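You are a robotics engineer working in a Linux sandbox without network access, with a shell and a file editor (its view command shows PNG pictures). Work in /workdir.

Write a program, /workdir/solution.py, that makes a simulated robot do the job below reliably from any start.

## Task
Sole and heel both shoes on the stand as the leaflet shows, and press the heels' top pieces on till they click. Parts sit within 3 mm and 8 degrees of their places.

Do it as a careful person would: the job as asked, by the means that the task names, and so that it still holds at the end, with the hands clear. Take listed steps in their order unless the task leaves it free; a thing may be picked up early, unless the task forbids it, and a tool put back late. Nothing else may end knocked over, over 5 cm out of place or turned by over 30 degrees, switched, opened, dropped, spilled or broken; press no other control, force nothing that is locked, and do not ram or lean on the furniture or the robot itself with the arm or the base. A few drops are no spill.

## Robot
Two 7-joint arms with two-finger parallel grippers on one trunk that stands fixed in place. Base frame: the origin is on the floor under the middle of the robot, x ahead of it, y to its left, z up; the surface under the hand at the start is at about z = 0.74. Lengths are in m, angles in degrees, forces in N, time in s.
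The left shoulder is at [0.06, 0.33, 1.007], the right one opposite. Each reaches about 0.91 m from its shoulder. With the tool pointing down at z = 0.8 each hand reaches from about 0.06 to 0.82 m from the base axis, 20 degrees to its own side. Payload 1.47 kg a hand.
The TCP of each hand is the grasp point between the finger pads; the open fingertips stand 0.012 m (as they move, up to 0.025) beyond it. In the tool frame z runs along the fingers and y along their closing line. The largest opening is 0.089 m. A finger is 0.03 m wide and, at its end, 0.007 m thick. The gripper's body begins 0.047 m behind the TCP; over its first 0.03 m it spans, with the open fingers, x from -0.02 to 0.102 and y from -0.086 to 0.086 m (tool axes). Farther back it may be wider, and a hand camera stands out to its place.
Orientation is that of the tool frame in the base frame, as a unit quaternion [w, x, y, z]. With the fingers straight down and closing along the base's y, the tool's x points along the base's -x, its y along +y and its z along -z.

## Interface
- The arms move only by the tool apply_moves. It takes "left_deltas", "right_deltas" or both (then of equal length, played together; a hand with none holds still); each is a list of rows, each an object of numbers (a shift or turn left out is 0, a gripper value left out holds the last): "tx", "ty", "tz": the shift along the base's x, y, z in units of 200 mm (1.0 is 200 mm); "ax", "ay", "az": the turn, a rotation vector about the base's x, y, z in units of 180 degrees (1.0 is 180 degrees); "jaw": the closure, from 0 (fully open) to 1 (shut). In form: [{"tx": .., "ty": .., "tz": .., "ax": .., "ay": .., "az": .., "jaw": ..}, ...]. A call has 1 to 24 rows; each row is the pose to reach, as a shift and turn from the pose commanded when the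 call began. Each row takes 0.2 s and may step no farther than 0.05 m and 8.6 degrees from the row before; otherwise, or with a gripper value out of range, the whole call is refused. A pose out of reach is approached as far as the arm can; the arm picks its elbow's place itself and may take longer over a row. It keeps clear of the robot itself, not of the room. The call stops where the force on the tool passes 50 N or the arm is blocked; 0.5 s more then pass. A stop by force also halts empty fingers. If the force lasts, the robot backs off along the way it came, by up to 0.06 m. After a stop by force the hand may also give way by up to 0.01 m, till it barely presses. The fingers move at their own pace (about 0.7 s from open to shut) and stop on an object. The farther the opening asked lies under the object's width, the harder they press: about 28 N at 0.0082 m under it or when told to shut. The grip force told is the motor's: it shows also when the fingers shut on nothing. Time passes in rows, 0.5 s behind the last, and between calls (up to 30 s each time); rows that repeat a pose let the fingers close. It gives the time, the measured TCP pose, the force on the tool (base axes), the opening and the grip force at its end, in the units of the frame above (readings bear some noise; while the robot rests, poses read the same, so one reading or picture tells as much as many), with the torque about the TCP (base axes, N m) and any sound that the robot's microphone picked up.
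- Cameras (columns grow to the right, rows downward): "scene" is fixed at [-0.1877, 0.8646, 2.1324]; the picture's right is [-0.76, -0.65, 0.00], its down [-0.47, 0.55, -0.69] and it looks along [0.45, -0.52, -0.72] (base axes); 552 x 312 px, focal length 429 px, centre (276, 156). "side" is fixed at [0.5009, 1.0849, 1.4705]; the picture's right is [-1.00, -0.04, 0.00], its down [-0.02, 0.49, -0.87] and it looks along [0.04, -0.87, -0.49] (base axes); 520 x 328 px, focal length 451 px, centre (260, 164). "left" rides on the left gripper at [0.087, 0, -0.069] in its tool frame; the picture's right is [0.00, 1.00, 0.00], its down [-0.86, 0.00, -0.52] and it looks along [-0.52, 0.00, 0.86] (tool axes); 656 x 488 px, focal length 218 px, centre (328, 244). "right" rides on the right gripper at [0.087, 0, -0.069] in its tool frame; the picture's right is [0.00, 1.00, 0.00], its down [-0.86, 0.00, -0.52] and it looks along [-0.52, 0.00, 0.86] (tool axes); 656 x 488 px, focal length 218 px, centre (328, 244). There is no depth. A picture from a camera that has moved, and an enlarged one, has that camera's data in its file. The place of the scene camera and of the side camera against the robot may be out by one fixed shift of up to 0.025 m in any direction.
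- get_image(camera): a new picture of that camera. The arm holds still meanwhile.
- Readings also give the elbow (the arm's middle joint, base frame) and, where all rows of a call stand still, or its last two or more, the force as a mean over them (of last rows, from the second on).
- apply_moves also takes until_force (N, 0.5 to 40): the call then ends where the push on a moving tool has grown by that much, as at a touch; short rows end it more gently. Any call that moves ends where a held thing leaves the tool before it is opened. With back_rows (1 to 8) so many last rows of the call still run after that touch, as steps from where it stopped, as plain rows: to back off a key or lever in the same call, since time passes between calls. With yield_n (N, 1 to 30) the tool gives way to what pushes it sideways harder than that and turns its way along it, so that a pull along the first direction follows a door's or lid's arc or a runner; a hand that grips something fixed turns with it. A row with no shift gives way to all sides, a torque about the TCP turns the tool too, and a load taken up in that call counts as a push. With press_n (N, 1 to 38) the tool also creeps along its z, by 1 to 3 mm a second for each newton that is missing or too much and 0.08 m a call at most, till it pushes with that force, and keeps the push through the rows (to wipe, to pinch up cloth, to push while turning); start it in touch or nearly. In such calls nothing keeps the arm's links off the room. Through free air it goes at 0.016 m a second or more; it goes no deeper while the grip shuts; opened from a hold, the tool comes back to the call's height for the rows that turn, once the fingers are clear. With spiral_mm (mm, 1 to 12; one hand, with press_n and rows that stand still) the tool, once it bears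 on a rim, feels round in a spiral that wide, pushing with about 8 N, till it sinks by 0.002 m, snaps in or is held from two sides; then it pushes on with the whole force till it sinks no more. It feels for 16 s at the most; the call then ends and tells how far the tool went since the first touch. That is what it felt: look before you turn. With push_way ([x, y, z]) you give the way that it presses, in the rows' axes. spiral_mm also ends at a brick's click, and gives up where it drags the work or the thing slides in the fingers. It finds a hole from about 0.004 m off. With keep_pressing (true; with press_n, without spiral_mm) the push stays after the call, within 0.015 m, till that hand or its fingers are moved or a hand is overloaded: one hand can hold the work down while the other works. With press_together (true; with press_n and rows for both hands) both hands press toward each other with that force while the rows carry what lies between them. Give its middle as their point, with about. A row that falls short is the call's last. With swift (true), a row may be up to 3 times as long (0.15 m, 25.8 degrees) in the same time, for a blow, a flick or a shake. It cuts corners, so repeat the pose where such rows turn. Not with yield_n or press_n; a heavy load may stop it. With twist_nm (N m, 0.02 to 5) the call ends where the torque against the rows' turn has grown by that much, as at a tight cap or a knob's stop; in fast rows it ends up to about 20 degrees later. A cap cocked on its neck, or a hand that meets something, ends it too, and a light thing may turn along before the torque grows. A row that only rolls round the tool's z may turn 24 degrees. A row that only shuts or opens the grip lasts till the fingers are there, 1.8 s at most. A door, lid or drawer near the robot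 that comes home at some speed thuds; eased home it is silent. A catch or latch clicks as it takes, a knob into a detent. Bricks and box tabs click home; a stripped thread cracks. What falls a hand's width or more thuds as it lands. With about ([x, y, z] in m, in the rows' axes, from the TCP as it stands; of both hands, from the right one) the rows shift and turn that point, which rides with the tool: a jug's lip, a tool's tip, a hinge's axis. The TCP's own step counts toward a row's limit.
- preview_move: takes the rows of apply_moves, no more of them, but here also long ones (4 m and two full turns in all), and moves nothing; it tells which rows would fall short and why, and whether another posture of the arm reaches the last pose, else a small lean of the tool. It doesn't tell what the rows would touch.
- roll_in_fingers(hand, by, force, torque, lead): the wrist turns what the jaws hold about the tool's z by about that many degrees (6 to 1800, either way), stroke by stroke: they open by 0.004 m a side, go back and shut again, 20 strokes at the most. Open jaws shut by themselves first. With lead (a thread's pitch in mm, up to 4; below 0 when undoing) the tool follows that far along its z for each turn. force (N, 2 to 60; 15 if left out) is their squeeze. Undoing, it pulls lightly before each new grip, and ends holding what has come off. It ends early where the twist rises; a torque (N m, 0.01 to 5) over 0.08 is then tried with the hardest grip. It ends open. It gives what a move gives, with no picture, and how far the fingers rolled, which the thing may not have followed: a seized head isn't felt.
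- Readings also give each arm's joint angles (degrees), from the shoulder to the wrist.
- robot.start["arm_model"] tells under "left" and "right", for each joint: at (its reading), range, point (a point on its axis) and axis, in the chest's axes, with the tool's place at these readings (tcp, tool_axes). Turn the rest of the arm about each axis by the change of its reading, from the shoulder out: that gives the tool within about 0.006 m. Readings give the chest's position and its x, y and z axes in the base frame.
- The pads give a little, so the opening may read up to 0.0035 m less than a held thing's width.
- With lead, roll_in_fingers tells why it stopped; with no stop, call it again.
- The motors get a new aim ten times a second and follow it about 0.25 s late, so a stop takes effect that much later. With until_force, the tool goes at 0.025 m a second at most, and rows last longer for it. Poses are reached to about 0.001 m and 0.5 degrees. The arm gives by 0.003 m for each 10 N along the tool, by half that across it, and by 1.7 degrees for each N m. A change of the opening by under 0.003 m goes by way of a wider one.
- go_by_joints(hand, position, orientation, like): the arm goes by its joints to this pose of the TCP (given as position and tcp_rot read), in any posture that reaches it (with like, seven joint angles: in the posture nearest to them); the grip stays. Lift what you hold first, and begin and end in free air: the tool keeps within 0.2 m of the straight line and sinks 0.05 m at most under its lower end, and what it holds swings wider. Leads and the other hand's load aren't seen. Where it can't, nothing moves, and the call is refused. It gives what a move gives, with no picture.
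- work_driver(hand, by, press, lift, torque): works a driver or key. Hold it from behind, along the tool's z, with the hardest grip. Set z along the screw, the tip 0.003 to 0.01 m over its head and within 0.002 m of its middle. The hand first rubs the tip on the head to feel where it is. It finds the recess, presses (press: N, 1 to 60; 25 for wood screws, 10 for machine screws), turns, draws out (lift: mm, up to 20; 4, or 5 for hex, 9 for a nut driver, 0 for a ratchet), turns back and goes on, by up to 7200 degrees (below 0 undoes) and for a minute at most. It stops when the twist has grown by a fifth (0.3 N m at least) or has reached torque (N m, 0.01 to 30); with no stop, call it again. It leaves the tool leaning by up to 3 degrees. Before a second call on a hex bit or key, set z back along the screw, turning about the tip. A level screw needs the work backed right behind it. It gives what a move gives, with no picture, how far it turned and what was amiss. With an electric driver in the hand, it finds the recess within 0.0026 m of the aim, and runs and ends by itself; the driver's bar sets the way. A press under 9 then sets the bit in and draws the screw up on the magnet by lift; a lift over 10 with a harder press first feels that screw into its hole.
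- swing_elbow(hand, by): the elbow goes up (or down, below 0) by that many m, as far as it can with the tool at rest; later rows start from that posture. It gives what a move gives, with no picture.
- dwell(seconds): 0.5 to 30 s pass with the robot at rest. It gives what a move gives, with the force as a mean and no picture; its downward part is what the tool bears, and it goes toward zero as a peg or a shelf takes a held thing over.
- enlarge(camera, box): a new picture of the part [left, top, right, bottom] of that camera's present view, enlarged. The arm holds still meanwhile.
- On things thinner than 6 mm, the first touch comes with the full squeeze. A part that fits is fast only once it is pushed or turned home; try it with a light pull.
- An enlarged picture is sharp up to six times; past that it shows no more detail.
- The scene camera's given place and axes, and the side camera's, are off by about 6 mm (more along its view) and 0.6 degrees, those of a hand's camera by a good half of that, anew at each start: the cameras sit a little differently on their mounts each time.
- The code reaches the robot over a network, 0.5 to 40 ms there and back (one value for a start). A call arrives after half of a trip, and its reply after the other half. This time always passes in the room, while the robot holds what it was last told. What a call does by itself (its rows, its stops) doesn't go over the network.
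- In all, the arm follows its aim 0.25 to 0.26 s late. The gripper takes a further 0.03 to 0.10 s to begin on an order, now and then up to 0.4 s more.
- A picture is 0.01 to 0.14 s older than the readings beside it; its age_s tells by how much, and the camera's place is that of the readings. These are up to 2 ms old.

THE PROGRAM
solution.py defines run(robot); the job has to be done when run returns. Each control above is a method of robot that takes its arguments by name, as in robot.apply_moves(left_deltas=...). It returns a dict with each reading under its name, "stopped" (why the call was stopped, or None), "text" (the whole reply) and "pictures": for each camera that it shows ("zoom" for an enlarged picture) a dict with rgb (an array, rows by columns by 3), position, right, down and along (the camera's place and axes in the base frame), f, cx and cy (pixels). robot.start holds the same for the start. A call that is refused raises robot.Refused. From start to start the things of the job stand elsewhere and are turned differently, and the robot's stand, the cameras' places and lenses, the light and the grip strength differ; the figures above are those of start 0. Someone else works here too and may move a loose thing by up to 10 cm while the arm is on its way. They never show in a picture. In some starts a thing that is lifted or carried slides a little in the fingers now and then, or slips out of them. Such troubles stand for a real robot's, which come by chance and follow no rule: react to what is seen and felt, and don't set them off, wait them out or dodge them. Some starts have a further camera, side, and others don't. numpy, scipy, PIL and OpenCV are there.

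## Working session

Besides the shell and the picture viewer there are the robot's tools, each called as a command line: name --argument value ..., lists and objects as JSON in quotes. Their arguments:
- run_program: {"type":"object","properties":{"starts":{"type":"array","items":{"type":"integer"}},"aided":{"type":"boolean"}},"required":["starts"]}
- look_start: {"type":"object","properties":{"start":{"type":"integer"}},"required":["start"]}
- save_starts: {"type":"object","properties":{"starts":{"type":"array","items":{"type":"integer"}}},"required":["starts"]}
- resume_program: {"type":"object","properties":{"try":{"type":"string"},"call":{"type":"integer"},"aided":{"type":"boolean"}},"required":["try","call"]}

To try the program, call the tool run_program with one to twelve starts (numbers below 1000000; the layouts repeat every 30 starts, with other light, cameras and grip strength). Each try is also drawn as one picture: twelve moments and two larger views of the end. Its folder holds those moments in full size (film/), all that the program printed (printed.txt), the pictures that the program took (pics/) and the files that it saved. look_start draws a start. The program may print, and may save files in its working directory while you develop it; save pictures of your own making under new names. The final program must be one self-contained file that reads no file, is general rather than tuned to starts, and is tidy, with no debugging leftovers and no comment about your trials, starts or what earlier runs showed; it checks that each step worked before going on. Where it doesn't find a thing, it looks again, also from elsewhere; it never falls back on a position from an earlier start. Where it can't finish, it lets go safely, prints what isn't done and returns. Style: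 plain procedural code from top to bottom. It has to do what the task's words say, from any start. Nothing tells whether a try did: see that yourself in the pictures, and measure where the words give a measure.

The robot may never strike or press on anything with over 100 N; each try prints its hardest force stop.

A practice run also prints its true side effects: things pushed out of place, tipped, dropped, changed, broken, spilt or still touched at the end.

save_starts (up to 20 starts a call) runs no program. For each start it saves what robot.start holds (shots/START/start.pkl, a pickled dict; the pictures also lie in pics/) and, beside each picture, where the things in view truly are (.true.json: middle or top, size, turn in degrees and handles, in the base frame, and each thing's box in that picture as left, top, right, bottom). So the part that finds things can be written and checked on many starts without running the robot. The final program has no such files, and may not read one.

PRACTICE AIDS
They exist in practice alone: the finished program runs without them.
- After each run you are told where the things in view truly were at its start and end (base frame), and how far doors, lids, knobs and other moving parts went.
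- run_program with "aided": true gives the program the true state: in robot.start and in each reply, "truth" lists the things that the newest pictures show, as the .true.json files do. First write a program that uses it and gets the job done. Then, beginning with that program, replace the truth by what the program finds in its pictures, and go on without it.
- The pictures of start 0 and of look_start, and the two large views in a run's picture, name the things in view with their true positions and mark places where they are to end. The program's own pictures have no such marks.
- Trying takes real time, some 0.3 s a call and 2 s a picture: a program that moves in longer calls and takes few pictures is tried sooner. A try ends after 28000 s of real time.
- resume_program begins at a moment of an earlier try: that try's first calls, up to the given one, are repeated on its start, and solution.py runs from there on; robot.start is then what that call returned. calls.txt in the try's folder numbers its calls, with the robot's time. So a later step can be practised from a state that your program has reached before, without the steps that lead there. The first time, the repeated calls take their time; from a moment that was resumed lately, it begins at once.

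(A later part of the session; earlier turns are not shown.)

```bash
cd /workdir; cat src/b_robot.py
```

```text
# ---------------------------------------------------------------- moving

def command(arm, control, **arguments):
    try:
        reply = getattr(arm["robot"], control)(**arguments)
    except arm["robot"].Refused:
        return {"stopped": "refused"}
    arm["reading"].update(reply)
    arm["clicked"] |= "snap" in str(reply.get("heard")) or "click" in str(reply.get("heard"))
    return reply


def play(arm, rows, **options):
    return command(arm, "apply_moves", **{arm["hand"] + "_deltas": rows}, **options)


def read(arm, name):
    return arm["reading"][arm["hand"] + "_" + name]


def tool_of(arm):
    w, x, y, z = read(arm, "tcp_rot")
    tool = pose(read(arm, "position"))
    tool[:3, :3] = Rotation.from_quat([x, y, z, w]).as_matrix()
    return tool


def stand_of(arm):
    """The pose of the middle between the two heels, at the height of the table."""
    return arm["shoe"] @ pose((0, -arm["side"] * SHOE_SPACING / 2, -SHOE_HEIGHT))


def pointing(position, yaw=0.0, lean=0.0):
    """The tool pointing down with its camera ahead; lean swings the fingertips forward."""
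    return pose(position, yaw, -lean, 180)


def backed(tool, distance):
    """The tool's pose just clear of a grip, and drawn back along its fingers by this distance."""
    return shifted(tool, z=0.012) @ pose((0, 0, -distance))


def wrist_of(arm, tool):
    """Where the wrist is at this pose of the tool, from the shoulder."""
    return tool[:3, 3] - 0.247 * tool[:3, 2] - arm["shoulder"]


def stretch(arm, tool):
    """The distance from the shoulder to the wrist's joints, which lie beside the tool's axis."""
    wrist = wrist_of(arm, tool)
    along = wrist @ tool[:3, 2]
    return np.hypot(along, np.sqrt(wrist @ wrist - along ** 2) - 0.076)


def within_reach(arm, tool):
    while stretch(arm, tool) > EASY_STRETCH:
        way = arm["shoulder"][:2] - tool[:2, 3]
        tool = shifted(tool, *(0.004 * way / np.linalg.norm(way)))
    return tool


def clearance(arm, tool, opening):
    """How far the hand keeps from the wall, the leaflet and the shoes, and its body from the trays."""
    half = opening / 2
    corners = np.array([(x, half + 0.008, z) for z in (fingertip_reach(opening), -0.015) for x in (-0.015, 0.015)]
                       + [(x, half + 0.0415, z) for x in (-0.02, 0.02) for z in (-0.045, -0.08)]
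                       + [(x, 0.055, z) for x in (-0.04, 0.04) for z in (-0.09, -0.15)]
                       + [(0.10, 0.018, -0.058), (0.12, 0.018, -0.09), (-0.06, 0.025, -0.085)]
                       + [(0.07 * np.cos(a), 0.07 * np.sin(a), -0.25) for a in np.linspace(0, np.pi, 5)])
    x, y, z = carry(np.linalg.inv(stand_of(arm)) @ tool, np.stack([corners, corners * (1, -1, 1)])).T
    slant = np.radians(30)
    leaflet = np.maximum((LEAFLET_X - x) * np.cos(slant) + z * np.sin(slant), y - LEAFLET_END)
    length, flank = np.array(SOLE[:18]).T * MM
    beside = np.abs(y) - SHOE_SPACING / 2 - np.maximum(-np.interp(x, length, flank), 0.034)
    shoes = np.max([beside, length[0] - 0.005 - x, x - length[-1], z - SHOE_HEIGHT - PIN_HEIGHT, 0.035 - z], axis=0)
    return min(leaflet.min(), y.min() - WALL_Y, z[4:].min() - 0.023), shoes.min()


def jaw_for(opening):
    return float(np.clip(1 - opening / FULL_OPENING, 0, 1))


def row_for(shift, turn=(0, 0, 0)):
    return dict(zip(("tx", "ty", "tz", "ax", "ay", "az"), np.r_[np.divide(shift, 0.2), np.divide(turn, 180)].tolist()))


def move(arm, goal, opening=None, speed=0.15, rest=1, force=None):
    """One straight move, then rest rows of standing still; with force it ends at a touch.

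    Rows count from the commanded pose, which arm["aim"] follows. Gives why it was stopped, or None.
    """
    start = arm["aim"]
    shift = goal[:3, 3] - start[:3, 3]
    turn = Rotation.from_matrix(goal[:3, :3] @ start[:3, :3].T).as_rotvec(degrees=True)
    count = int(min(max(np.linalg.norm(shift) / (0.2 * speed), np.linalg.norm(turn) / 5.5) + 2, 21))
    shares = np.arange(1, count + 1) / count
    shares = np.r_[shares if force else shares ** 2 * (3 - 2 * shares), np.ones(rest)]
    rows = [row_for(share * shift, share * turn) for share in shares]
    if opening is not None:
        rows[0]["jaw"] = jaw_for(opening)
    stopped = play(arm, rows, **({"until_force": force} if force else {}))["stopped"]
    if stopped:
        left = np.clip((goal - tool_of(arm))[:3, 3] @ shift / (shift @ shift + 1e-12), 0, 1)
        goal = nudged(goal, left * difference(goal, start))
    error = difference(goal, tool_of(arm))
    strayed = np.linalg.norm(error[:3]) > 0.004 or np.linalg.norm(error[3:]) > np.radians(2)
    arm["aim"] = nudged(goal, error * (1 if strayed or (stopped and not force) else 0.3))
    return stopped


def rise(arm, height, opening=None):
    return move(arm, shifted(arm["aim"], z=height), opening, speed=0.05)


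def settle(arm, goal, tolerance):
    """Comes down on the goal anew till the tool is this near it along x, y and z (mm), or touches."""
    for attempt in range(5):
        if attempt:
            move(arm, shifted(goal, z=0.004), speed=0.05, rest=0)
        stopped = move(arm, goal, speed=0.012, force=4)
        error = (tool_of(arm) - goal)[:3, 3] / MM
        note("  settle", error, bool(stopped), read(arm, "contact_force"))
        if stopped or (np.abs(error) < tolerance).all():
            break
    return np.linalg.norm(error) < 3


def set_fingers(arm, opening):
    play(arm, [{"jaw": jaw_for(opening)}] * 2)


def mind_elbow(arm, goal):
    """Twists the upper arm so that the elbow won't swing outward, to the wall, on the way to the goal.

    The upper arm leans back when the hand is near and forward when it is far, so the shoulder has
    to turn a little outward in the first case and a little inward in the second.
    """
    x, y, _ = np.transpose([wrist_of(arm, tool) for tool in (arm["aim"], goal)])
    inward = np.degrees(np.arctan2(-arm["side"] * y, x))
    swing = np.interp(np.hypot(x, y).min(), (0.32, 0.48), (-6, 14))
    joints = np.array(read(arm, "joint angles"))
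    excess = joints[2] - (inward.max() if swing < 4 else inward.min()) + swing
    room = arm["shoulder"][1] + min(y.min(), 0.1) / 2 - stand_of(arm)[1, 3] - WALL_Y
    if abs(excess) > np.interp(room, (0.16, 0.25), (6, 25)):
        arm["aim"] = tool_of(arm)
        reply = command(arm, "go_by_joints", hand=arm["hand"], position=read(arm, "position"),
                        orientation=read(arm, "tcp_rot"), like=(joints + (excess, 0, -excess, 0, 0, 0, 0)).tolist())
        note("tuck", joints, round(joints[2] - excess), read(arm, "joint angles"), reply["stopped"])


def stops_between(first, last):
    """Poses that divide a long way into short legs, with the camera passing on the far side."""
    ends = np.array([np.r_[tool[:3, 3], yaw_of(tool), np.degrees(np.arcsin(tool[2, 0]))] for tool in (first, last)])
    change = ends[1] - ends[0]
    legs = 1 + int(max(np.linalg.norm(change[:3]) / 0.22, abs(change[3]) / 60))
    return [pointing(stop[:3], *stop[3:]) for stop in np.linspace(*ends, legs + 1)[1:-1]]


def travel(arm, goal, opening=None):
    """Goes to the goal by way of a height at which the hand and its load clear the heel pins.

    Fingers close on leaving and open on arriving, so that the hand is at its narrowest on the way.
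    Gives why it was stopped, or None.
    """
    start = arm["aim"]
    widening = 0 if opening is None else opening - read(arm, "grip_width")
    if np.abs(difference(start, goal)).max() < 0.005 and abs(widening) < 0.003:
        return None
    height = arm["shoe"][2, 3] + PIN_HEIGHT + 0.055
    stops = [goal]
    if np.linalg.norm(goal[:2, 3] - start[:2, 3]) > 0.04 or abs(yaw_of(goal) - yaw_of(start)) > 25:
        first, last = (end if end[2, 3] > height - 0.005 else within_reach(arm, shifted(end, z=height - end[2, 3]))
                       for end in (start, goal))
        stops = [first] * (first is not start) + stops_between(first, last) + [last] * (last is not goal) + stops
    for stop in stops:
        if arm["aim"][2, 3] > height - 0.01:
            mind_elbow(arm, stop)
        stopped = move(arm, stop, opening if stop is stops[-1 if widening > 0 else 0] else None,
                       rest=3 if stop is goal else 0)
        if stopped:
            return stopped
    return None


def turn_camera_ahead(arm):
    """Rolls the hand so that its camera is on the far side, where the wrist joint has most room."""
    sense = np.sign(arm["robot"].start["arm_model"][arm["hand"]]["axis"][6][2])
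    turn = min(-yaw_of(tool_of(arm)) + np.array([-360, 0, 360]),
               key=lambda angle: abs(read(arm, "joint angles")[6] + sense * angle))
    count = int(abs(turn) / 18) + 1
    play(arm, [row_for((0, 0, 0), (0, 0, turn * (i + 1) / count)) for i in range(count)])
    arm["aim"] = tool_of(arm)


def stand_off(arm, spot=PART_LOOKOUTS[0]):
    """Goes to look over the table from one of the lookouts."""
    position = (spot[0], arm["shoe"][1, 3] + spot[1] * arm["side"], arm["shoe"][2, 3] + 0.18)
    travel(arm, within_reach(arm, pointing(position, lean=20)), FULL_OPENING)


def fingertips_on(arm, spot, opening=0.0):
    """The tool's pose with its fingertips on a spot, leaning no more than its reach asks."""
    for lean in range(0, 36, 5):
        tool = spot @ pointing((0, 0, 0), lean=lean) @ pose((0.015 if lean else 0, 0, -fingertip_reach(opening)))
        if stretch(arm, shifted(tool, z=0.05)) < EASY_STRETCH:
            break
    return tool


def touch(arm, tool, opening=0.0):
    """Lowers the fingertips gently till they meet something within a few mm of this pose."""
    return (not travel(arm, shifted(tool, z=0.035), opening) and not move(arm, shifted(tool, z=0.007), speed=0.05)
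            and bool(move(arm, shifted(tool, z=-0.007), speed=0.005, force=3)))


# ---------------------------------------------------------------- looking

def look(arm, points=None, margin=0.0):
    """A picture from the hand's camera, enlarged round the given points if there are any."""
    hand, whole = arm["hand"], arm["robot"].start["pictures"][arm["hand"]]
    if points is None:
        picture = command(arm, "get_image", camera=hand)["pictures"][hand]
    else:
        size = np.array(whole["rgb"].shape[1::-1])
        view = {"camera": tool_of(arm) @ arm["camera"], "f": whole["f"], "centre": (whole["cx"], whole["cy"])}
        pixels, depth = project(view, arm["mount"], points)
        border = (margin * whole["f"] / depth)[:, None]
        low, high = (pixels - border).min(0).clip(0, size), (pixels + border).max(0).clip(0, size)
        half = size * np.clip(((high - low) / size).max(), 0.2, 0.95) / 2
        middle = np.clip((low + high) / 2, half, size - half)
        box = np.round(np.r_[middle - half, middle + half]).astype(int).tolist()
        picture = command(arm, "enlarge", camera=hand, box=box)["pictures"]["zoom"]
    return make_view(picture, arm["camera"], read(arm, "grip_width"))


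def look_at(arm, shape, placed, margin):
    return look(arm, carry(placed, shape["rim"]), margin)


def best_fit(arm, view, shape, starts, leeway):
    """The best of the fits from these starts, with a near and a far reach; earlier ones are favoured."""
    best = (starts[0], 0.0)
    for start in starts:
        for reaches in ((2, 2, 1.5, 1, 1, 0.7), (5, 4, 3, 2, 1.5, 1, 0.7)):
            placed, _, (share,) = fit([view], arm["mount"], shape, start, reaches, leeway)
            if share > best[1] + 0.02:
                best = (placed, share)
            if best[1] > 0.93:
                return best
    return best


def refine(arm, view, shape, guess):
    """The pose near the guess that fits best, level or tilted, and the share of the outline it explains."""
    level = pose(guess[:3, 3], yaw_of(guess))
    placed, share = best_fit(arm, view, shape, [level], (20, 20, 20, 0.05, 0.05, 30))
    if share < 0.9:
        starts = [guess] + [level @ pose(pitch=a, roll=b) for a, b in ((15, 0), (-15, 0), (0, 15), (0, -15))]
        tilted, tilted_share = best_fit(arm, view, shape, starts, (20, 20, 20, 15, 15, 30))
        if tilted_share > share + 0.1:
            placed, share = tilted, tilted_share
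    _, tints = face_tints(view, arm["mount"], shape, placed)
    coloured = tints is not None and colour_misfit(np.median(tints, axis=0), shape["name"]) < 1.1
    return placed, share if coloured else 0.0


def measure(arm, shape, guess, margin):
    """A close look at a thing that lies within the margin of the guess; a wide margin is searched.

    Gives a sighting: the share of the outline that was seen, the face that is up, and its pose.
    """
    view, best = look_at(arm, shape, guess, margin), (0.0, shape, guess)
    for face in (shape, shape["underside"]) if shape["name"] == "cork filler" else (shape,):
        area = (guess[2, 3], guess[:2, 3], 0.02, 0.02)
        for start in candidates(view, arm["mount"], face, *area) if margin > 0.02 else [guess]:
            if best[0] < (0.65 if shape["name"] in ("shoe", "outsole") else 0.9):
                placed, share = refine(arm, view, face, start)
                best = max(best, (share, face, placed), key=share_of)
    if shape["name"] == "top piece" and not shows_tread(view, arm["mount"], best[2]):
        best = (best[0], shape["underside"], best[2])
    note("measure" if margin < 0.02 else "identify", best[2], best[0], "UNDERSIDE" * best[1]["upside_down"])
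    return best


def share_of(sighting):
    return sighting[0]


def search(arm, shape, areas, enough, misled=()):
    """The best sighting of the thing in these areas. Those at places that misled before count less."""
    view, tried, best = look(arm), [], (0.0, shape, None)
    for area in areas:
        for guess in candidates(view, arm["mount"], shape, *area) if best[0] < enough else []:
            spot = carry(guess, shape["rim"]).mean(0)
            if best[0] < enough and all(np.linalg.norm(spot - other) > 0.02 for other in tried):
                tried.append(spot)
                share, face, placed = measure(arm, shape, guess, 0.025)
                share -= 0.15 * sum(np.linalg.norm((placed - other)[:2, 3]) < 0.02 for other in misled)
                best = max(best, (share, face, placed), key=share_of)
    return best


def find_shoe(arm):
    """Finds this hand's shoe, and the camera's true place on the hand from several views of it."""
    shoe = arm["shapes"]["shoe"]
    for spot in SHOE_LOOKOUTS:
        stand_off(arm, spot)
        areas = [(arm["shoe"][2, 3] + z, arm["shoe"][:2, 3], 0.25, 0.25) for z in (0, 0.02, -0.02)]
        share, _, placed = search(arm, shoe, areas, 0.5)
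        if share < 0.5:
            continue
        placed, views = pose(placed[:3, 3], yaw_of(placed)), []
        for x, height, yaw, lean in CALIBRATION_VIEWS:
            move(arm, within_reach(arm, placed @ pointing((x, 0, height), yaw, lean)), rest=3)
            views.append(look_at(arm, shoe, placed, 0.015))
        placed, mount, shares = fit(views, arm["mount"], shoe, placed, (8, 8, 5, 3, 2, 1),
< truncated lines 319-393 >
...gap, need)
    if costs:
        note("plan", min(costs, key=costs.get), np.round(min(costs.values()), 3).tolist(), len(costs))
    return min(costs, key=costs.get, default=None)


def is_holding(arm):
    return read(arm, "grip_width") > 0.004 and read(arm, "finger_force") > 5


def close_in(arm, shape, face, placed, grip):
    """Brings the open hand just over the part in two steps, looking each time. Gives the last sighting."""
    best = (0.0, face, placed)
    if not travel(arm, within_reach(arm, backed(tool_on(face, placed, grip), 0.068)), opening_for(face, grip)):
        best = measure(arm, shape, placed, 0.015)
    share, face, seen = best
    if share < 0.6 or np.linalg.norm((seen - placed)[:2, 3]) > 0.02:
        return 0.0, face, placed
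    stopped = move(arm, backed(tool_on(face, seen, grip), 0.02), rest=3)
    share, _, nearer = measure(arm, shape, seen, 0.008)
    if stopped or share < 0.4 or np.linalg.norm((nearer - seen)[:2, 3]) > 0.005:
        move(arm, within_reach(arm, backed(tool_on(face, seen, grip), 0.068)))
        return 0.0, face, placed
    return (share, face, nearer) if share > 0.6 else best


def reach_down(arm, shape, goal):
    """Lowers the open fingers to a grip. Tells whether they got beside the part, not onto something."""
    above = backed(goal, 0)
    if arm["aim"][2, 3] < above[2, 3] or not move(arm, above, speed=0.025, force=4):
        settle(arm, goal, (2, 2, 0.8 if shape["name"] in STEPS[:2] else 1.2))
    note("down", (tool_of(arm) - goal)[:3, 3] / MM)
    return (tool_of(arm) - goal)[2, 3] < shape["grip_depth"] - 0.002


def make_room(arm, shape, placed, grip):
    """Opens the fingers from just over the part's face, so that they nudge close neighbours aside."""
    width, goal = shape["grips"][grip[0]][1], tool_on(shape, placed, grip)
    rise(arm, 0.012)
    for opening in np.linspace(width - 0.016, width + 0.009, 3).clip(0):
        set_fingers(arm, opening)
        height = shape["grip_depth"] + 0.003 + fingertip_reach(opening) - fingertip_reach(width)
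        move(arm, shifted(goal, *placed[:3, 2] * height), speed=0.02, force=4)


def pick(arm, shape, placed, grip):
    """Takes up the part under the hand. Gives the tool's pose at the grip, or None if that failed."""
    width, goal = shape["grips"][grip[0]][1], tool_on(shape, placed, grip)
    beside = reach_down(arm, shape, goal)
    if not beside and (grip[3] or slope_of(placed) < 6):
        make_room(arm, shape, placed, grip)
        beside = reach_down(arm, shape, goal)
    if beside:
        play(arm, [{"jaw": jaw_for(width - squeeze)} for squeeze in (0.002, 0.011, 0.011)])
    tool = tool_of(arm)
    note("grip", width, read(arm, "grip_width"), read(arm, "finger_force"), read(arm, "contact_force"), (tool - goal)[:3, 3] / MM, read(arm, "joint angles"))
    tolerance = 0.0015 if can_fit(arm, shape, placed, grip) else 0.004
    gripped = is_holding(arm) and abs(read(arm, "grip_width") - width) < tolerance
    if not gripped:
        set_fingers(arm, opening_for(shape, grip))
    rise(arm, 0.012)
    # A part that lies under a shoe's flank has to come out sideways before it can go up.
    x, y, z = carry(np.linalg.inv(stand_of(arm)) @ placed, shape["rim"]).T
    overlap = 0.115 - np.min(np.abs(y), where=(x > -0.045) & (z < 0.08), initial=0.115)
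    outward = gripped * overlap * np.sign(y.mean())
    if outward:
        move(arm, shifted(arm["aim"], y=outward, z=0.015), speed=0.05)
    move(arm, within_reach(arm, shifted(backed(tool, 0.068), y=outward)), rest=0)
    return tool if gripped else None


def free_spot(arm, shape):
    """Where this part can be laid on the bare table, before the stand."""
    return carry(stand_of(arm), np.array([-max(0.19, 0.075 + shape["rim"][:, 0].max()), 0.02 * arm["side"], 0]))


def lay_aside(arm, shape, grip):
    """Lays the held part on the bare table: pointing ahead, or crosswise if it is to be turned over."""
    offset = yaw_of(tool_on(shape, pose(), grip))
    yaw = min((wrapped(offset + end) for end in ((90, -90) if shape["upside_down"] else (0,))), key=abs)
    goal = tool_on(shape, pose(free_spot(arm, shape), np.clip(yaw, -95, 95) - offset), grip)
    goal = shifted(goal, z=free_spot(arm, shape)[2] - lowest_fingertip(goal, read(arm, "grip_width")))
    travel(arm, shifted(goal, z=0.04))
    if is_holding(arm):
        stopped = move(arm, goal, speed=0.02, force=4)
        note("laid", stopped, (tool_of(arm) - goal)[:3, 3] / MM, goal, read(arm, "joint angles"))
        set_fingers(arm, read(arm, "grip_width") + 0.02)
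        rise(arm, 0.03)


def turning_grip(arm, shape, placed):
    """The grip to turn a part over with, if it lies upside down and crosswise on the bare table."""
    if shape["upside_down"] and np.linalg.norm((placed[:3, 3] - free_spot(arm, shape))[:2]) < 0.03:
        for turn in (0, 180):
            if abs(wrapped(yaw_of(placed) + turn + 90 * arm["side"])) < 25:
                return 0, turn, -36, False
    return None


def turn_over(arm, shape):
    """Swings the held part past upright, low over the table, and lets it topple onto its other face."""
    goal = pointing(free_spot(arm, shape) + (0, 0, 0.048), -90 * arm["side"], 76)
    if not move(arm, shifted(goal, z=0.06)):
        stopped = move(arm, goal, speed=0.025, force=4)
        note("over", stopped, tool_of(arm), read(arm, "joint angles"), read(arm, "elbow"), read(arm, "contact_force"))
        set_fingers(arm, FULL_OPENING)
        move(arm, backed(arm["aim"], 0.05), speed=0.05)
    move(arm, pointing(arm["aim"][:3, 3] + (0, 0, 0.12), yaw_of(goal), 20))


# ---------------------------------------------------------------- placing

def lowest_fingertip(tool, opening):
    reach = fingertip_reach(opening)
    return carry(tool, np.array([(x, y * opening, reach) for x in (-0.015, 0.015) for y in (-0.5, 0.5)]))[:, 2].min()


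def see_in_hand(arm, shape, held):
    """Measures how the part sits in the fingers. Gives None if it isn't seen there."""
    tool = tool_of(arm)
    view = look_at(arm, shape, tool @ held, 0.015)
    starts = [tool @ pose((x, 0, z), pitch=pitch) @ held
              for x, z in ((0, 0), (-0.008, 0), (0.008, 0), (0, 0.006)) for pitch in (0, -12, 12)]
    placed, share = best_fit(arm, view, shape, starts[:1], (8, 5, 4, 3, 3, 8))
    if share < 0.8:
        placed, share = best_fit(arm, view, shape, [placed] + starts, (10, 5, 8, 5, 10, 8))
    change = difference(tool @ held, placed)
    note("in hand", np.round(change[:3] / MM, 2), np.round(np.degrees(change[3:]), 2), share, read(arm, "grip_width"), placed)
    return np.linalg.inv(tool) @ placed if share > 0.6 else None


def entry_heights(shape):
    """How far over its seat the part's underside meets the pins, the pegs or the welt."""
    underside = shape["seat"][2, 3] - shape["thickness"]
    tips = {"shank": [PEG_HEIGHT], "cork filler": [0.0], "outsole": [PIN_HEIGHT, PEG_HEIGHT]}
    return [tip - underside for tip in tips.get(shape["name"], [PIN_HEIGHT])]


def lower(arm, shape, goal):
    """Lowers the held part over its pins or into its recess. Tells whether it went in."""
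    last = max(arm["shoe"][2, 3] + 0.0005 - lowest_fingertip(goal, read(arm, "grip_width")), -0.001)
    for entry in entry_heights(shape):
        if move(arm, shifted(goal, z=max(entry, last) + 0.004), speed=0.02, force=6):
            note("  early stop", (tool_of(arm) - goal)[:3, 3] / MM, read(arm, "contact_force"))
            return False
        if shape["name"] == "cork filler":
            return settle(arm, shifted(goal, z=last), (0.9, 0.45, 0.8)) and is_holding(arm)
        stopped = move(arm, shifted(goal, z=max(entry - 0.007, last)), speed=0.006, force=6)
        note("  enter", bool(stopped), (tool_of(arm) - goal)[:3, 3] / MM, read(arm, "contact_force"), read(arm, "moment"))
        if not is_holding(arm) or (stopped and (tool_of(arm) - goal)[2, 3] > max(entry - 0.0035, last + 0.0025)):
            return False
    if (arm["aim"] - goal)[2, 3] > last + 0.0015:
        stopped = move(arm, shifted(goal, z=last), speed=0.015, force=10)
        note("  set", bool(stopped), (tool_of(arm) - goal)[:3, 3] / MM, read(arm, "contact_force"))
    return True


def place(arm, shape, held):
    """Carries the held part to the shoe and lets it go once it has gone in."""
    seat = arm["shoe"] @ shape["seat"]
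    for _ in range(5):
        stopped = travel(arm, shifted(seat @ np.linalg.inv(held), z=entry_heights(shape)[0] + 0.015))
        note("travel", stopped, read(arm, "joint angles"))
        seen = see_in_hand(arm, shape, held) if is_holding(arm) else None
        if seen is None or slope_of(seat @ np.linalg.inv(seen)) < 135:
            return
        moved, held = np.abs(difference(held, seen) / np.repeat([0.004, 0.07], 3)).max() > 1, seen
        if not moved and not stopped and lower(arm, shape, seat @ np.linalg.inv(held)):
            set_fingers(arm, read(arm, "grip_width") + 0.012)
            rise(arm, 0.02)
            return


def inspect(arm, shape):
    """The pose of the part on the shoe, or None if it isn't seen there from two heights."""
    seat = arm["shoe"] @ shape["seat"]
    for more in (0, 0.04):
        height = max(0.04, PIN_HEIGHT + 0.015 - shape["seat"][2, 3]) + more
        travel(arm, within_reach(arm, shifted(fingertips_on(arm, seat), z=height)))
        set_fingers(arm, FULL_OPENING)
        share, face, placed = measure(arm, shape, seat, 0.012)
        if share > 0.6 and face is shape:
            change = difference(seat, placed)
            note("check", np.round(change[:3] / MM, 2), np.round(np.degrees(change[3:]), 2))
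            return placed
    return None


def is_seated(arm, shape, placed):
    seat = arm["shoe"] @ shape["seat"]
    errors = carry(placed, shape["rim"]) - carry(seat, shape["rim"])
    return np.linalg.norm((placed - seat)[:2, 3]) < 0.0025 and np.abs(errors[:, 2]).max() < 0.002


def ease_in(arm, shape, placed):
    """Helps a part down that hangs: the cork is pushed off the rim, others are pressed lightly."""
    seat = arm["shoe"] @ shape["seat"]
    if shape["name"] == "cork filler":
        downhill = np.r_[placed[:2, 2], 0] / (np.linalg.norm(placed[:2, 2]) + 1e-9)
        rim = carry(placed, shape["rim"])
        edge = np.r_[rim[np.argmin(rim @ downhill), :2], seat[2, 3] + 0.0015]
        start = fingertips_on(arm, pose(edge - 0.014 * downhill, yaw_of(arm["shoe"])))
        travel(arm, shifted(start, z=0.02), 0)
        if settle(arm, start, (2, 2, 0.6)):
            stopped = move(arm, shifted(start, *(0.017 * downhill)), speed=0.008, force=4)
            note("swept", downhill, bool(stopped), (tool_of(arm) - start)[:3, 3] / MM, read(arm, "contact_force"))
    else:
        opening = 0.022
        spot = pose(placed[:3, 3], yaw_of(arm["shoe"]))
        if shape["name"] == "outsole":
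            spot = pose(carry(placed @ np.linalg.inv(shape["seat"]), np.array([0.0, 0, shape["seat"][2, 3]])))
        if touch(arm, fingertips_on(arm, spot, opening), opening):
            move(arm, shifted(arm["aim"], z=-0.04), speed=0.01, force=8)
    rise(arm, 0.02)


def press_home(arm, shape, placed):
    """Presses on the top piece with the shut fingertips, harder each time till it has clicked."""
    tool = fingertips_on(arm, pose(placed[:3, 3], yaw_of(arm["shoe"])))
    if touch(arm, tool):
        for force in (12, 24, 36):
            play(arm, [{}] * 6, press_n=force, push_way=[0, 0, -1])
            note("press", force, (tool_of(arm) - tool)[:3, 3] / MM, read(arm, "contact_force"), arm["clicked"])
            if arm["clicked"]:
                break
        arm["aim"] = tool_of(arm)
    rise(arm, 0.03)


def finish(arm, shape):
    """Checks the part on the shoe and helps it home if need be. Tells whether it is seated."""
    pressed = False
    for helps_left in (3, 2, 1, 0):
        placed = inspect(arm, shape)
        if placed is None or np.linalg.norm((placed - arm["shoe"] @ shape["seat"])[:2, 3]) > 0.01:
            return False
        if is_seated(arm, shape, placed) and (shape["name"] != "top piece" or (pressed and arm["clicked"])):
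            return True
        if helps_left:
            (press_home if shape["name"] == "top piece" else ease_in)(arm, shape, placed)
            pressed = True
    return False


def fit_part(arm, shape):
    """Brings one part to its seat on the shoe. Tells whether it is there.

    A part that lies awkwardly, as after a slip, is first laid on the bare table and taken anew.
    """
    lookouts, misled, failed, arm["clicked"] = PART_LOOKOUTS, [], [], False
    for _ in range(14):
        share, face, placed = find_part(arm, shape, lookouts, misled)
        if share < 0.45:
            return False
        turning = turning_grip(arm, face, placed)
        grip = turning or choose_grip(arm, face, placed, failed)
        share, face, placed = close_in(arm, shape, face, placed, grip) if grip else (0, face, placed)
        if not share:
            note("MISLED", grip)
            misled.append(placed)
            continue
        tool = pick(arm, face, placed, grip)
        if tool is None:
            note("NOT PICKED")
            failed.append(grip)
            continue
        misled, failed = [], []
        if is_holding(arm) and can_fit(arm, face, placed, grip):
            place(arm, shape, np.linalg.inv(tool) @ placed)
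            if not is_holding(arm) and finish(arm, shape):
                return True
            note("NOT PLACED", is_holding(arm))
        lookouts = PART_LOOKOUTS[::-1] if is_holding(arm) else PART_LOOKOUTS
        if is_holding(arm) and turning and face["upside_down"]:
            turn_over(arm, shape)
        elif is_holding(arm):
            lay_aside(arm, face, grip)
    return False


def make_arm(robot, hand, reading):
    start = robot.start
    arm = {"robot": robot, "reading": reading, "hand": hand, "side": 1 if hand == "left" else -1,
           "clicked": False, "shapes": make_shapes(hand), "mount": np.zeros(6),
           "shoe": pose((0.57, 0, TABLE_Z + SHOE_HEIGHT)),
           "shoulder": np.add(start["chest position"], start["arm_model"][hand]["point"][0])}
    arm["aim"] = tool_of(arm)
    arm["camera"] = np.linalg.inv(arm["aim"]) @ camera_of(start["pictures"][hand])
    return arm


def run(robot):
    reading = dict(robot.start)
    arms = [make_arm(robot, hand, reading) for hand in HANDS]
    for arm in arms:
        turn_camera_ahead(arm)
    stand_off(arms[1])
    to_do = [(arm, name) for name in ("shoe",) + STEPS for arm in arms]
    while to_do:
        arm, name = to_do[0]
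        note("=====", arm["hand"], name)
        done = find_shoe(arm) if name == "shoe" else fit_part(arm, arm["shapes"][name])
        stand_off(arm)
        if not done:
            note("FAILED", arm["hand"], name)
            print("Not done:", ", ".join(f"{arm['hand']} {name}" for arm, name in to_do))
            return
        to_do.pop(0)
    print("Both shoes are soled and heeled.")
```

```bash
cd /workdir; sed -n 315,397p src/b_robot.py; cat src/z_dev.py
```

```text
        for x, height, yaw, lean in CALIBRATION_VIEWS:
            move(arm, within_reach(arm, placed @ pointing((x, 0, height), yaw, lean)), rest=3)
            views.append(look_at(arm, shoe, placed, 0.015))
        placed, mount, shares = fit(views, arm["mount"], shoe, placed, (8, 8, 5, 3, 2, 1),
                                    (20, 20, 20, 0.03, 0.03, 30), calibrate=True)
        note("first", placed, np.round(mount[:3] / MM, 2), np.round(np.degrees(mount[3:]), 2), np.round(shares, 2))
        # Pictures leave the height least sure, so it is felt on the floor of the recess.
        tool = fingertips_on(arm, placed @ pose((0.13, 0, -RECESS_DEPTH)))
        if sorted(shares)[1] > 0.55 and touch(arm, tool):
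            placed = shifted(placed, z=(tool_of(arm) - tool)[2, 3])
            arm["shoe"], arm["mount"], shares = fit(views, mount, shoe, placed, (2, 1, 1, 0.7),
                                                    (20, 20, 0.01, 0.03, 0.03, 30), calibrate=True)
            note("shoe", arm["shoe"], np.round(arm["mount"][:3] / MM, 2), np.round(np.degrees(arm["mount"][3:]), 2), np.round(shares, 2))
            return True
    return False


def find_part(arm, shape, lookouts, misled):
    """Looks for a part on this hand's side of the table, then on its shoe. Gives the best sighting."""
    x, y, z = arm["shoe"][:3, 3] + (0, 0, shape["thickness"])
    table = [(z - SHOE_HEIGHT + rest, (x + 0.03, y + 0.25 * arm["side"]), 0.38, 0.35) for rest in (0.012, 0.0, 0.024)]
    shoe = [(z + rest, (x + 0.085, y), 0.13, 0.045) for rest in (0.005, 0.025, 0.045)]
    best = (0.0, shape, None)
    for areas, spot in [(table, spot) for spot in lookouts] + [(shoe, spot) for spot in SHOE_LOOKOUTS]:
        if best[0] < 0.72:
            stand_off(arm, spot)
            best = max(best, search(arm, shape, areas, 0.72, misled), key=share_of)
    if shape["name"] == "shank" and best[0] and abs(yaw_of(best[2])) > 90:
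        return best[0], shape, best[2] @ pose(yaw=180)
    return best


# ---------------------------------------------------------------- picking

def tool_on(shape, placed, grip):
    """The tool's pose for a grip on a part at this pose.

    A grip is its number, a half turn or none, the lean, and whether the hand tilts with the part.
    """
    number, turn, lean, tilts = grip
    frame, width = shape["grips"][number]
    frame = placed @ frame
    if not tilts:
        frame = pose(frame[:3, 3] - (0, 0, abs(frame[2, 1]) * width / 2), yaw_of(frame))
    slant = np.sin(np.radians(lean))
    tips = pointing((0.025 * slant, 0, 0.015 * abs(slant) - shape["grip_depth"]), lean=lean)
    return frame @ pose(yaw=turn) @ tips @ pose((0, 0, -fingertip_reach(width)))


def opening_for(shape, grip):
    return min(shape["grips"][grip[0]][1] + 0.012, FULL_OPENING)


def stretch_at_seat(arm, shape, grip):
    return stretch(arm, shifted(tool_on(shape, arm["shoe"] @ shape["seat"], grip), z=0.04))


def can_fit(arm, shape, placed, grip):
    """Whether a part that is taken so can go straight to the shoe."""
    return (grip[:2] == (0, 0) and grip[2] >= (20 if shape["name"] == "cork filler" else -10) and grip[2] < 40
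            and not shape["upside_down"] and slope_of(placed) < 6 and stretch_at_seat(arm, shape, grip) < FULL_STRETCH)


def choose_grip(arm, shape, placed, failed):
    """The best grip that is within reach and keeps the hand clear of the room, or None."""
    costs = {}
    tilts = (False, True) if slope_of(placed) > 6 else (False,)
    for grip in itertools.product(range(len(shape["grips"])), (0, 180), range(-30, 52, 2), tilts):
        tool, direct = tool_on(shape, placed, grip), can_fit(arm, shape, placed, grip)
        need = max(stretch(arm, backed(tool, 0.02)), stretch_at_seat(arm, shape, grip) if direct else 0)
        if abs(yaw_of(tool)) > 110 or need > FULL_STRETCH:
            continue
        way = [tool] + [shifted(backed(tool, back), z=z) for back, z in ((0.03, 0), (0.07, 0), (0.07, 0.06))]
        room, shoes = np.min([clearance(arm, stop, opening_for(shape, grip)) for stop in way], axis=0)
        gap = room if placed[2, 3] > arm["shoe"][2, 3] - 0.01 else min(room, shoes)
        if gap > -0.002:
            costs[grip] = (12 * sum(other[::3] == grip[::3] for other in failed) - 10 * direct - 5 * grip[3] + grip[0]
                           + 300 * max(need - EASY_STRETCH, 0) + 200 * max(0.015 - gap, 0)
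                           + abs(grip[2]) / 20 + abs(yaw_of(tool)) / 90, gap, need)
    if costs:
        note("plan", min(costs, key=costs.get), np.round(min(costs.values()), 3).tolist(), len(costs))
    return min(costs, key=costs.get, default=None)



import pickle as _pickle, time as _time
_LOG = []
_STATE = {"n": 0, "t": 0, "lines": [], "drops": 0}
_DROP = __DROP__
_PARTS = __PARTS__


def note(*items):
    out = []
    if isinstance(items[0], str) and items[0] == "=====":
        _STATE["part"] = items[2]
        _STATE["drops"] = 0
    for item in items:
        if isinstance(item, np.ndarray) and item.shape == (4, 4):
            e = Rotation.from_matrix(item[:3, :3]).as_euler("ZYX", degrees=True)
            out.append("[%.1f %.1f %.1f | %.1f %.1f %.1f]" % (*(item[:3, 3] * 1000), *e))
        elif isinstance(item, np.ndarray):
            out.append(str(np.round(item, 2).tolist()))
        elif isinstance(item, float):
            out.append("%.4g" % item)
        else:
            out.append(str(item))
    line = " ".join(["#%d %.0fs" % (_STATE["n"], _STATE["t"])] + out)
    _STATE["lines"].append(line)
    if "FAILED" in line or "leant" in line:
        print(line[:150])
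    _LOG.append(("note", _STATE["n"], items))


_command, _run, _place, _fit_part = command, run, place, fit_part


def command(arm, control, **arguments):
    reply = _command(arm, control, **arguments)
    if "text" not in reply:
        note("REFUSED", control, str(arguments)[:300])
        return reply
    _STATE["n"] += 1
    _STATE["t"] = reply.get("time_s", _STATE["t"])
    slim = {k: v for k, v in reply.items() if k != "pictures"}
    slim["pictures"] = {c: {k: (cv2.imencode(".png", v)[1] if k == "rgb" else v) for k, v in p.items()}
                        for c, p in reply.get("pictures", {}).items()}
    _LOG.append(("call", _STATE["n"], arm["hand"], control, arguments, slim))
    if "truth" in reply and control in ("enlarge", "get_image"):
        cam = np.array(list(reply["pictures"].values())[0]["position"])
        tr = reply["truth"]
        tr = tr["things"] if isinstance(tr, dict) else tr
        key = _STATE.get("part", "xx").split()[0].replace("top", "top piece")
        tr = [t for t in tr if key in t["name"] and ("foot" not in t["name"] or arm["hand"] in t["name"])
              and (t["centre"][1] - arm["shoe"][1, 3]) * arm["side"] > -0.1]
        for t in tr:
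            note("   truth", t["name"], t["centre"], t["yaw"], t["tilt"], t["foot_top_z"])
    known = ("time_s", "left", "right", "chest")
    extra = [l for l in reply["text"].splitlines() if not l.startswith(known) and "times;" not in l and l != "taken" and "changed by as much" not in l and not l.startswith(("stops so far", "hardest press"))]
    if extra:
        note("TEXT", extra)
    return reply


class _Again(Exception):
    pass


def place(arm, shape, held):
    rng = _STATE["rng"]
    if shape["name"] not in _PARTS or _STATE["drops"] >= _DROP:
        return _place(arm, shape, held)
    _STATE["drops"] += 1
    if _STATE["drops"] == 1:
        _STATE["home"] = arm["aim"] @ held
    home = _STATE["home"] @ np.linalg.inv(held)
    seat = arm["shoe"] @ shape["seat"]
    share = max(rng.uniform(-0.5, 0.45), 0)
    goal = shifted(home, *((seat - home)[:2, 3] * share), (0.976 if share else rng.uniform(0.84, 0.976)) - home[2, 3])
    goal = shifted(goal, *rng.normal(0, 0.006, 2))
    big = 8 if shape["name"] == "outsole" else 20
    part = goal @ held @ pose(yaw=rng.normal(0, 5), pitch=rng.uniform(-big, big), roll=rng.normal(0, 3))
    travel(arm, within_reach(arm, part @ np.linalg.inv(held)))
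    set_fingers(arm, read(arm, "grip_width") + 0.012)
    note("TEST DROP", part)
    raise _Again


def fit_part(arm, shape):
    if not _DROP:
        return _fit_part(arm, shape)
    if STEPS.index(shape["name"]) > max(STEPS.index(p) for p in _PARTS) or arm.get("dead"):
        return True
    while True:
        try:
            if not _fit_part(arm, shape):
                note("FAILED", arm["hand"], shape["name"])
                arm["dead"] = STEPS.index(shape["name"]) > 1
            return True
        except _Again:
            pass


def run(robot):
    _STATE["rng"] = np.random.default_rng(int(robot.start["pictures"]["left"]["rgb"].astype(int).sum()))
    _LOG.append(("cams", {h: make_arm(robot, h, dict(robot.start))["camera"] for h in HANDS}))
    try:
        _run(robot)
    finally:
        _pickle.dump(_LOG, open("log.pkl", "wb"))
        open("notes.txt", "w").write("\n".join(_STATE["lines"]) + "\n")
        print("cpu %.0f" % _time.process_time(), "elbow", min(e[5]["right_elbow"][1] for e in _LOG[4:] if e[0] == "call" and "right_elbow" in e[5]))
```

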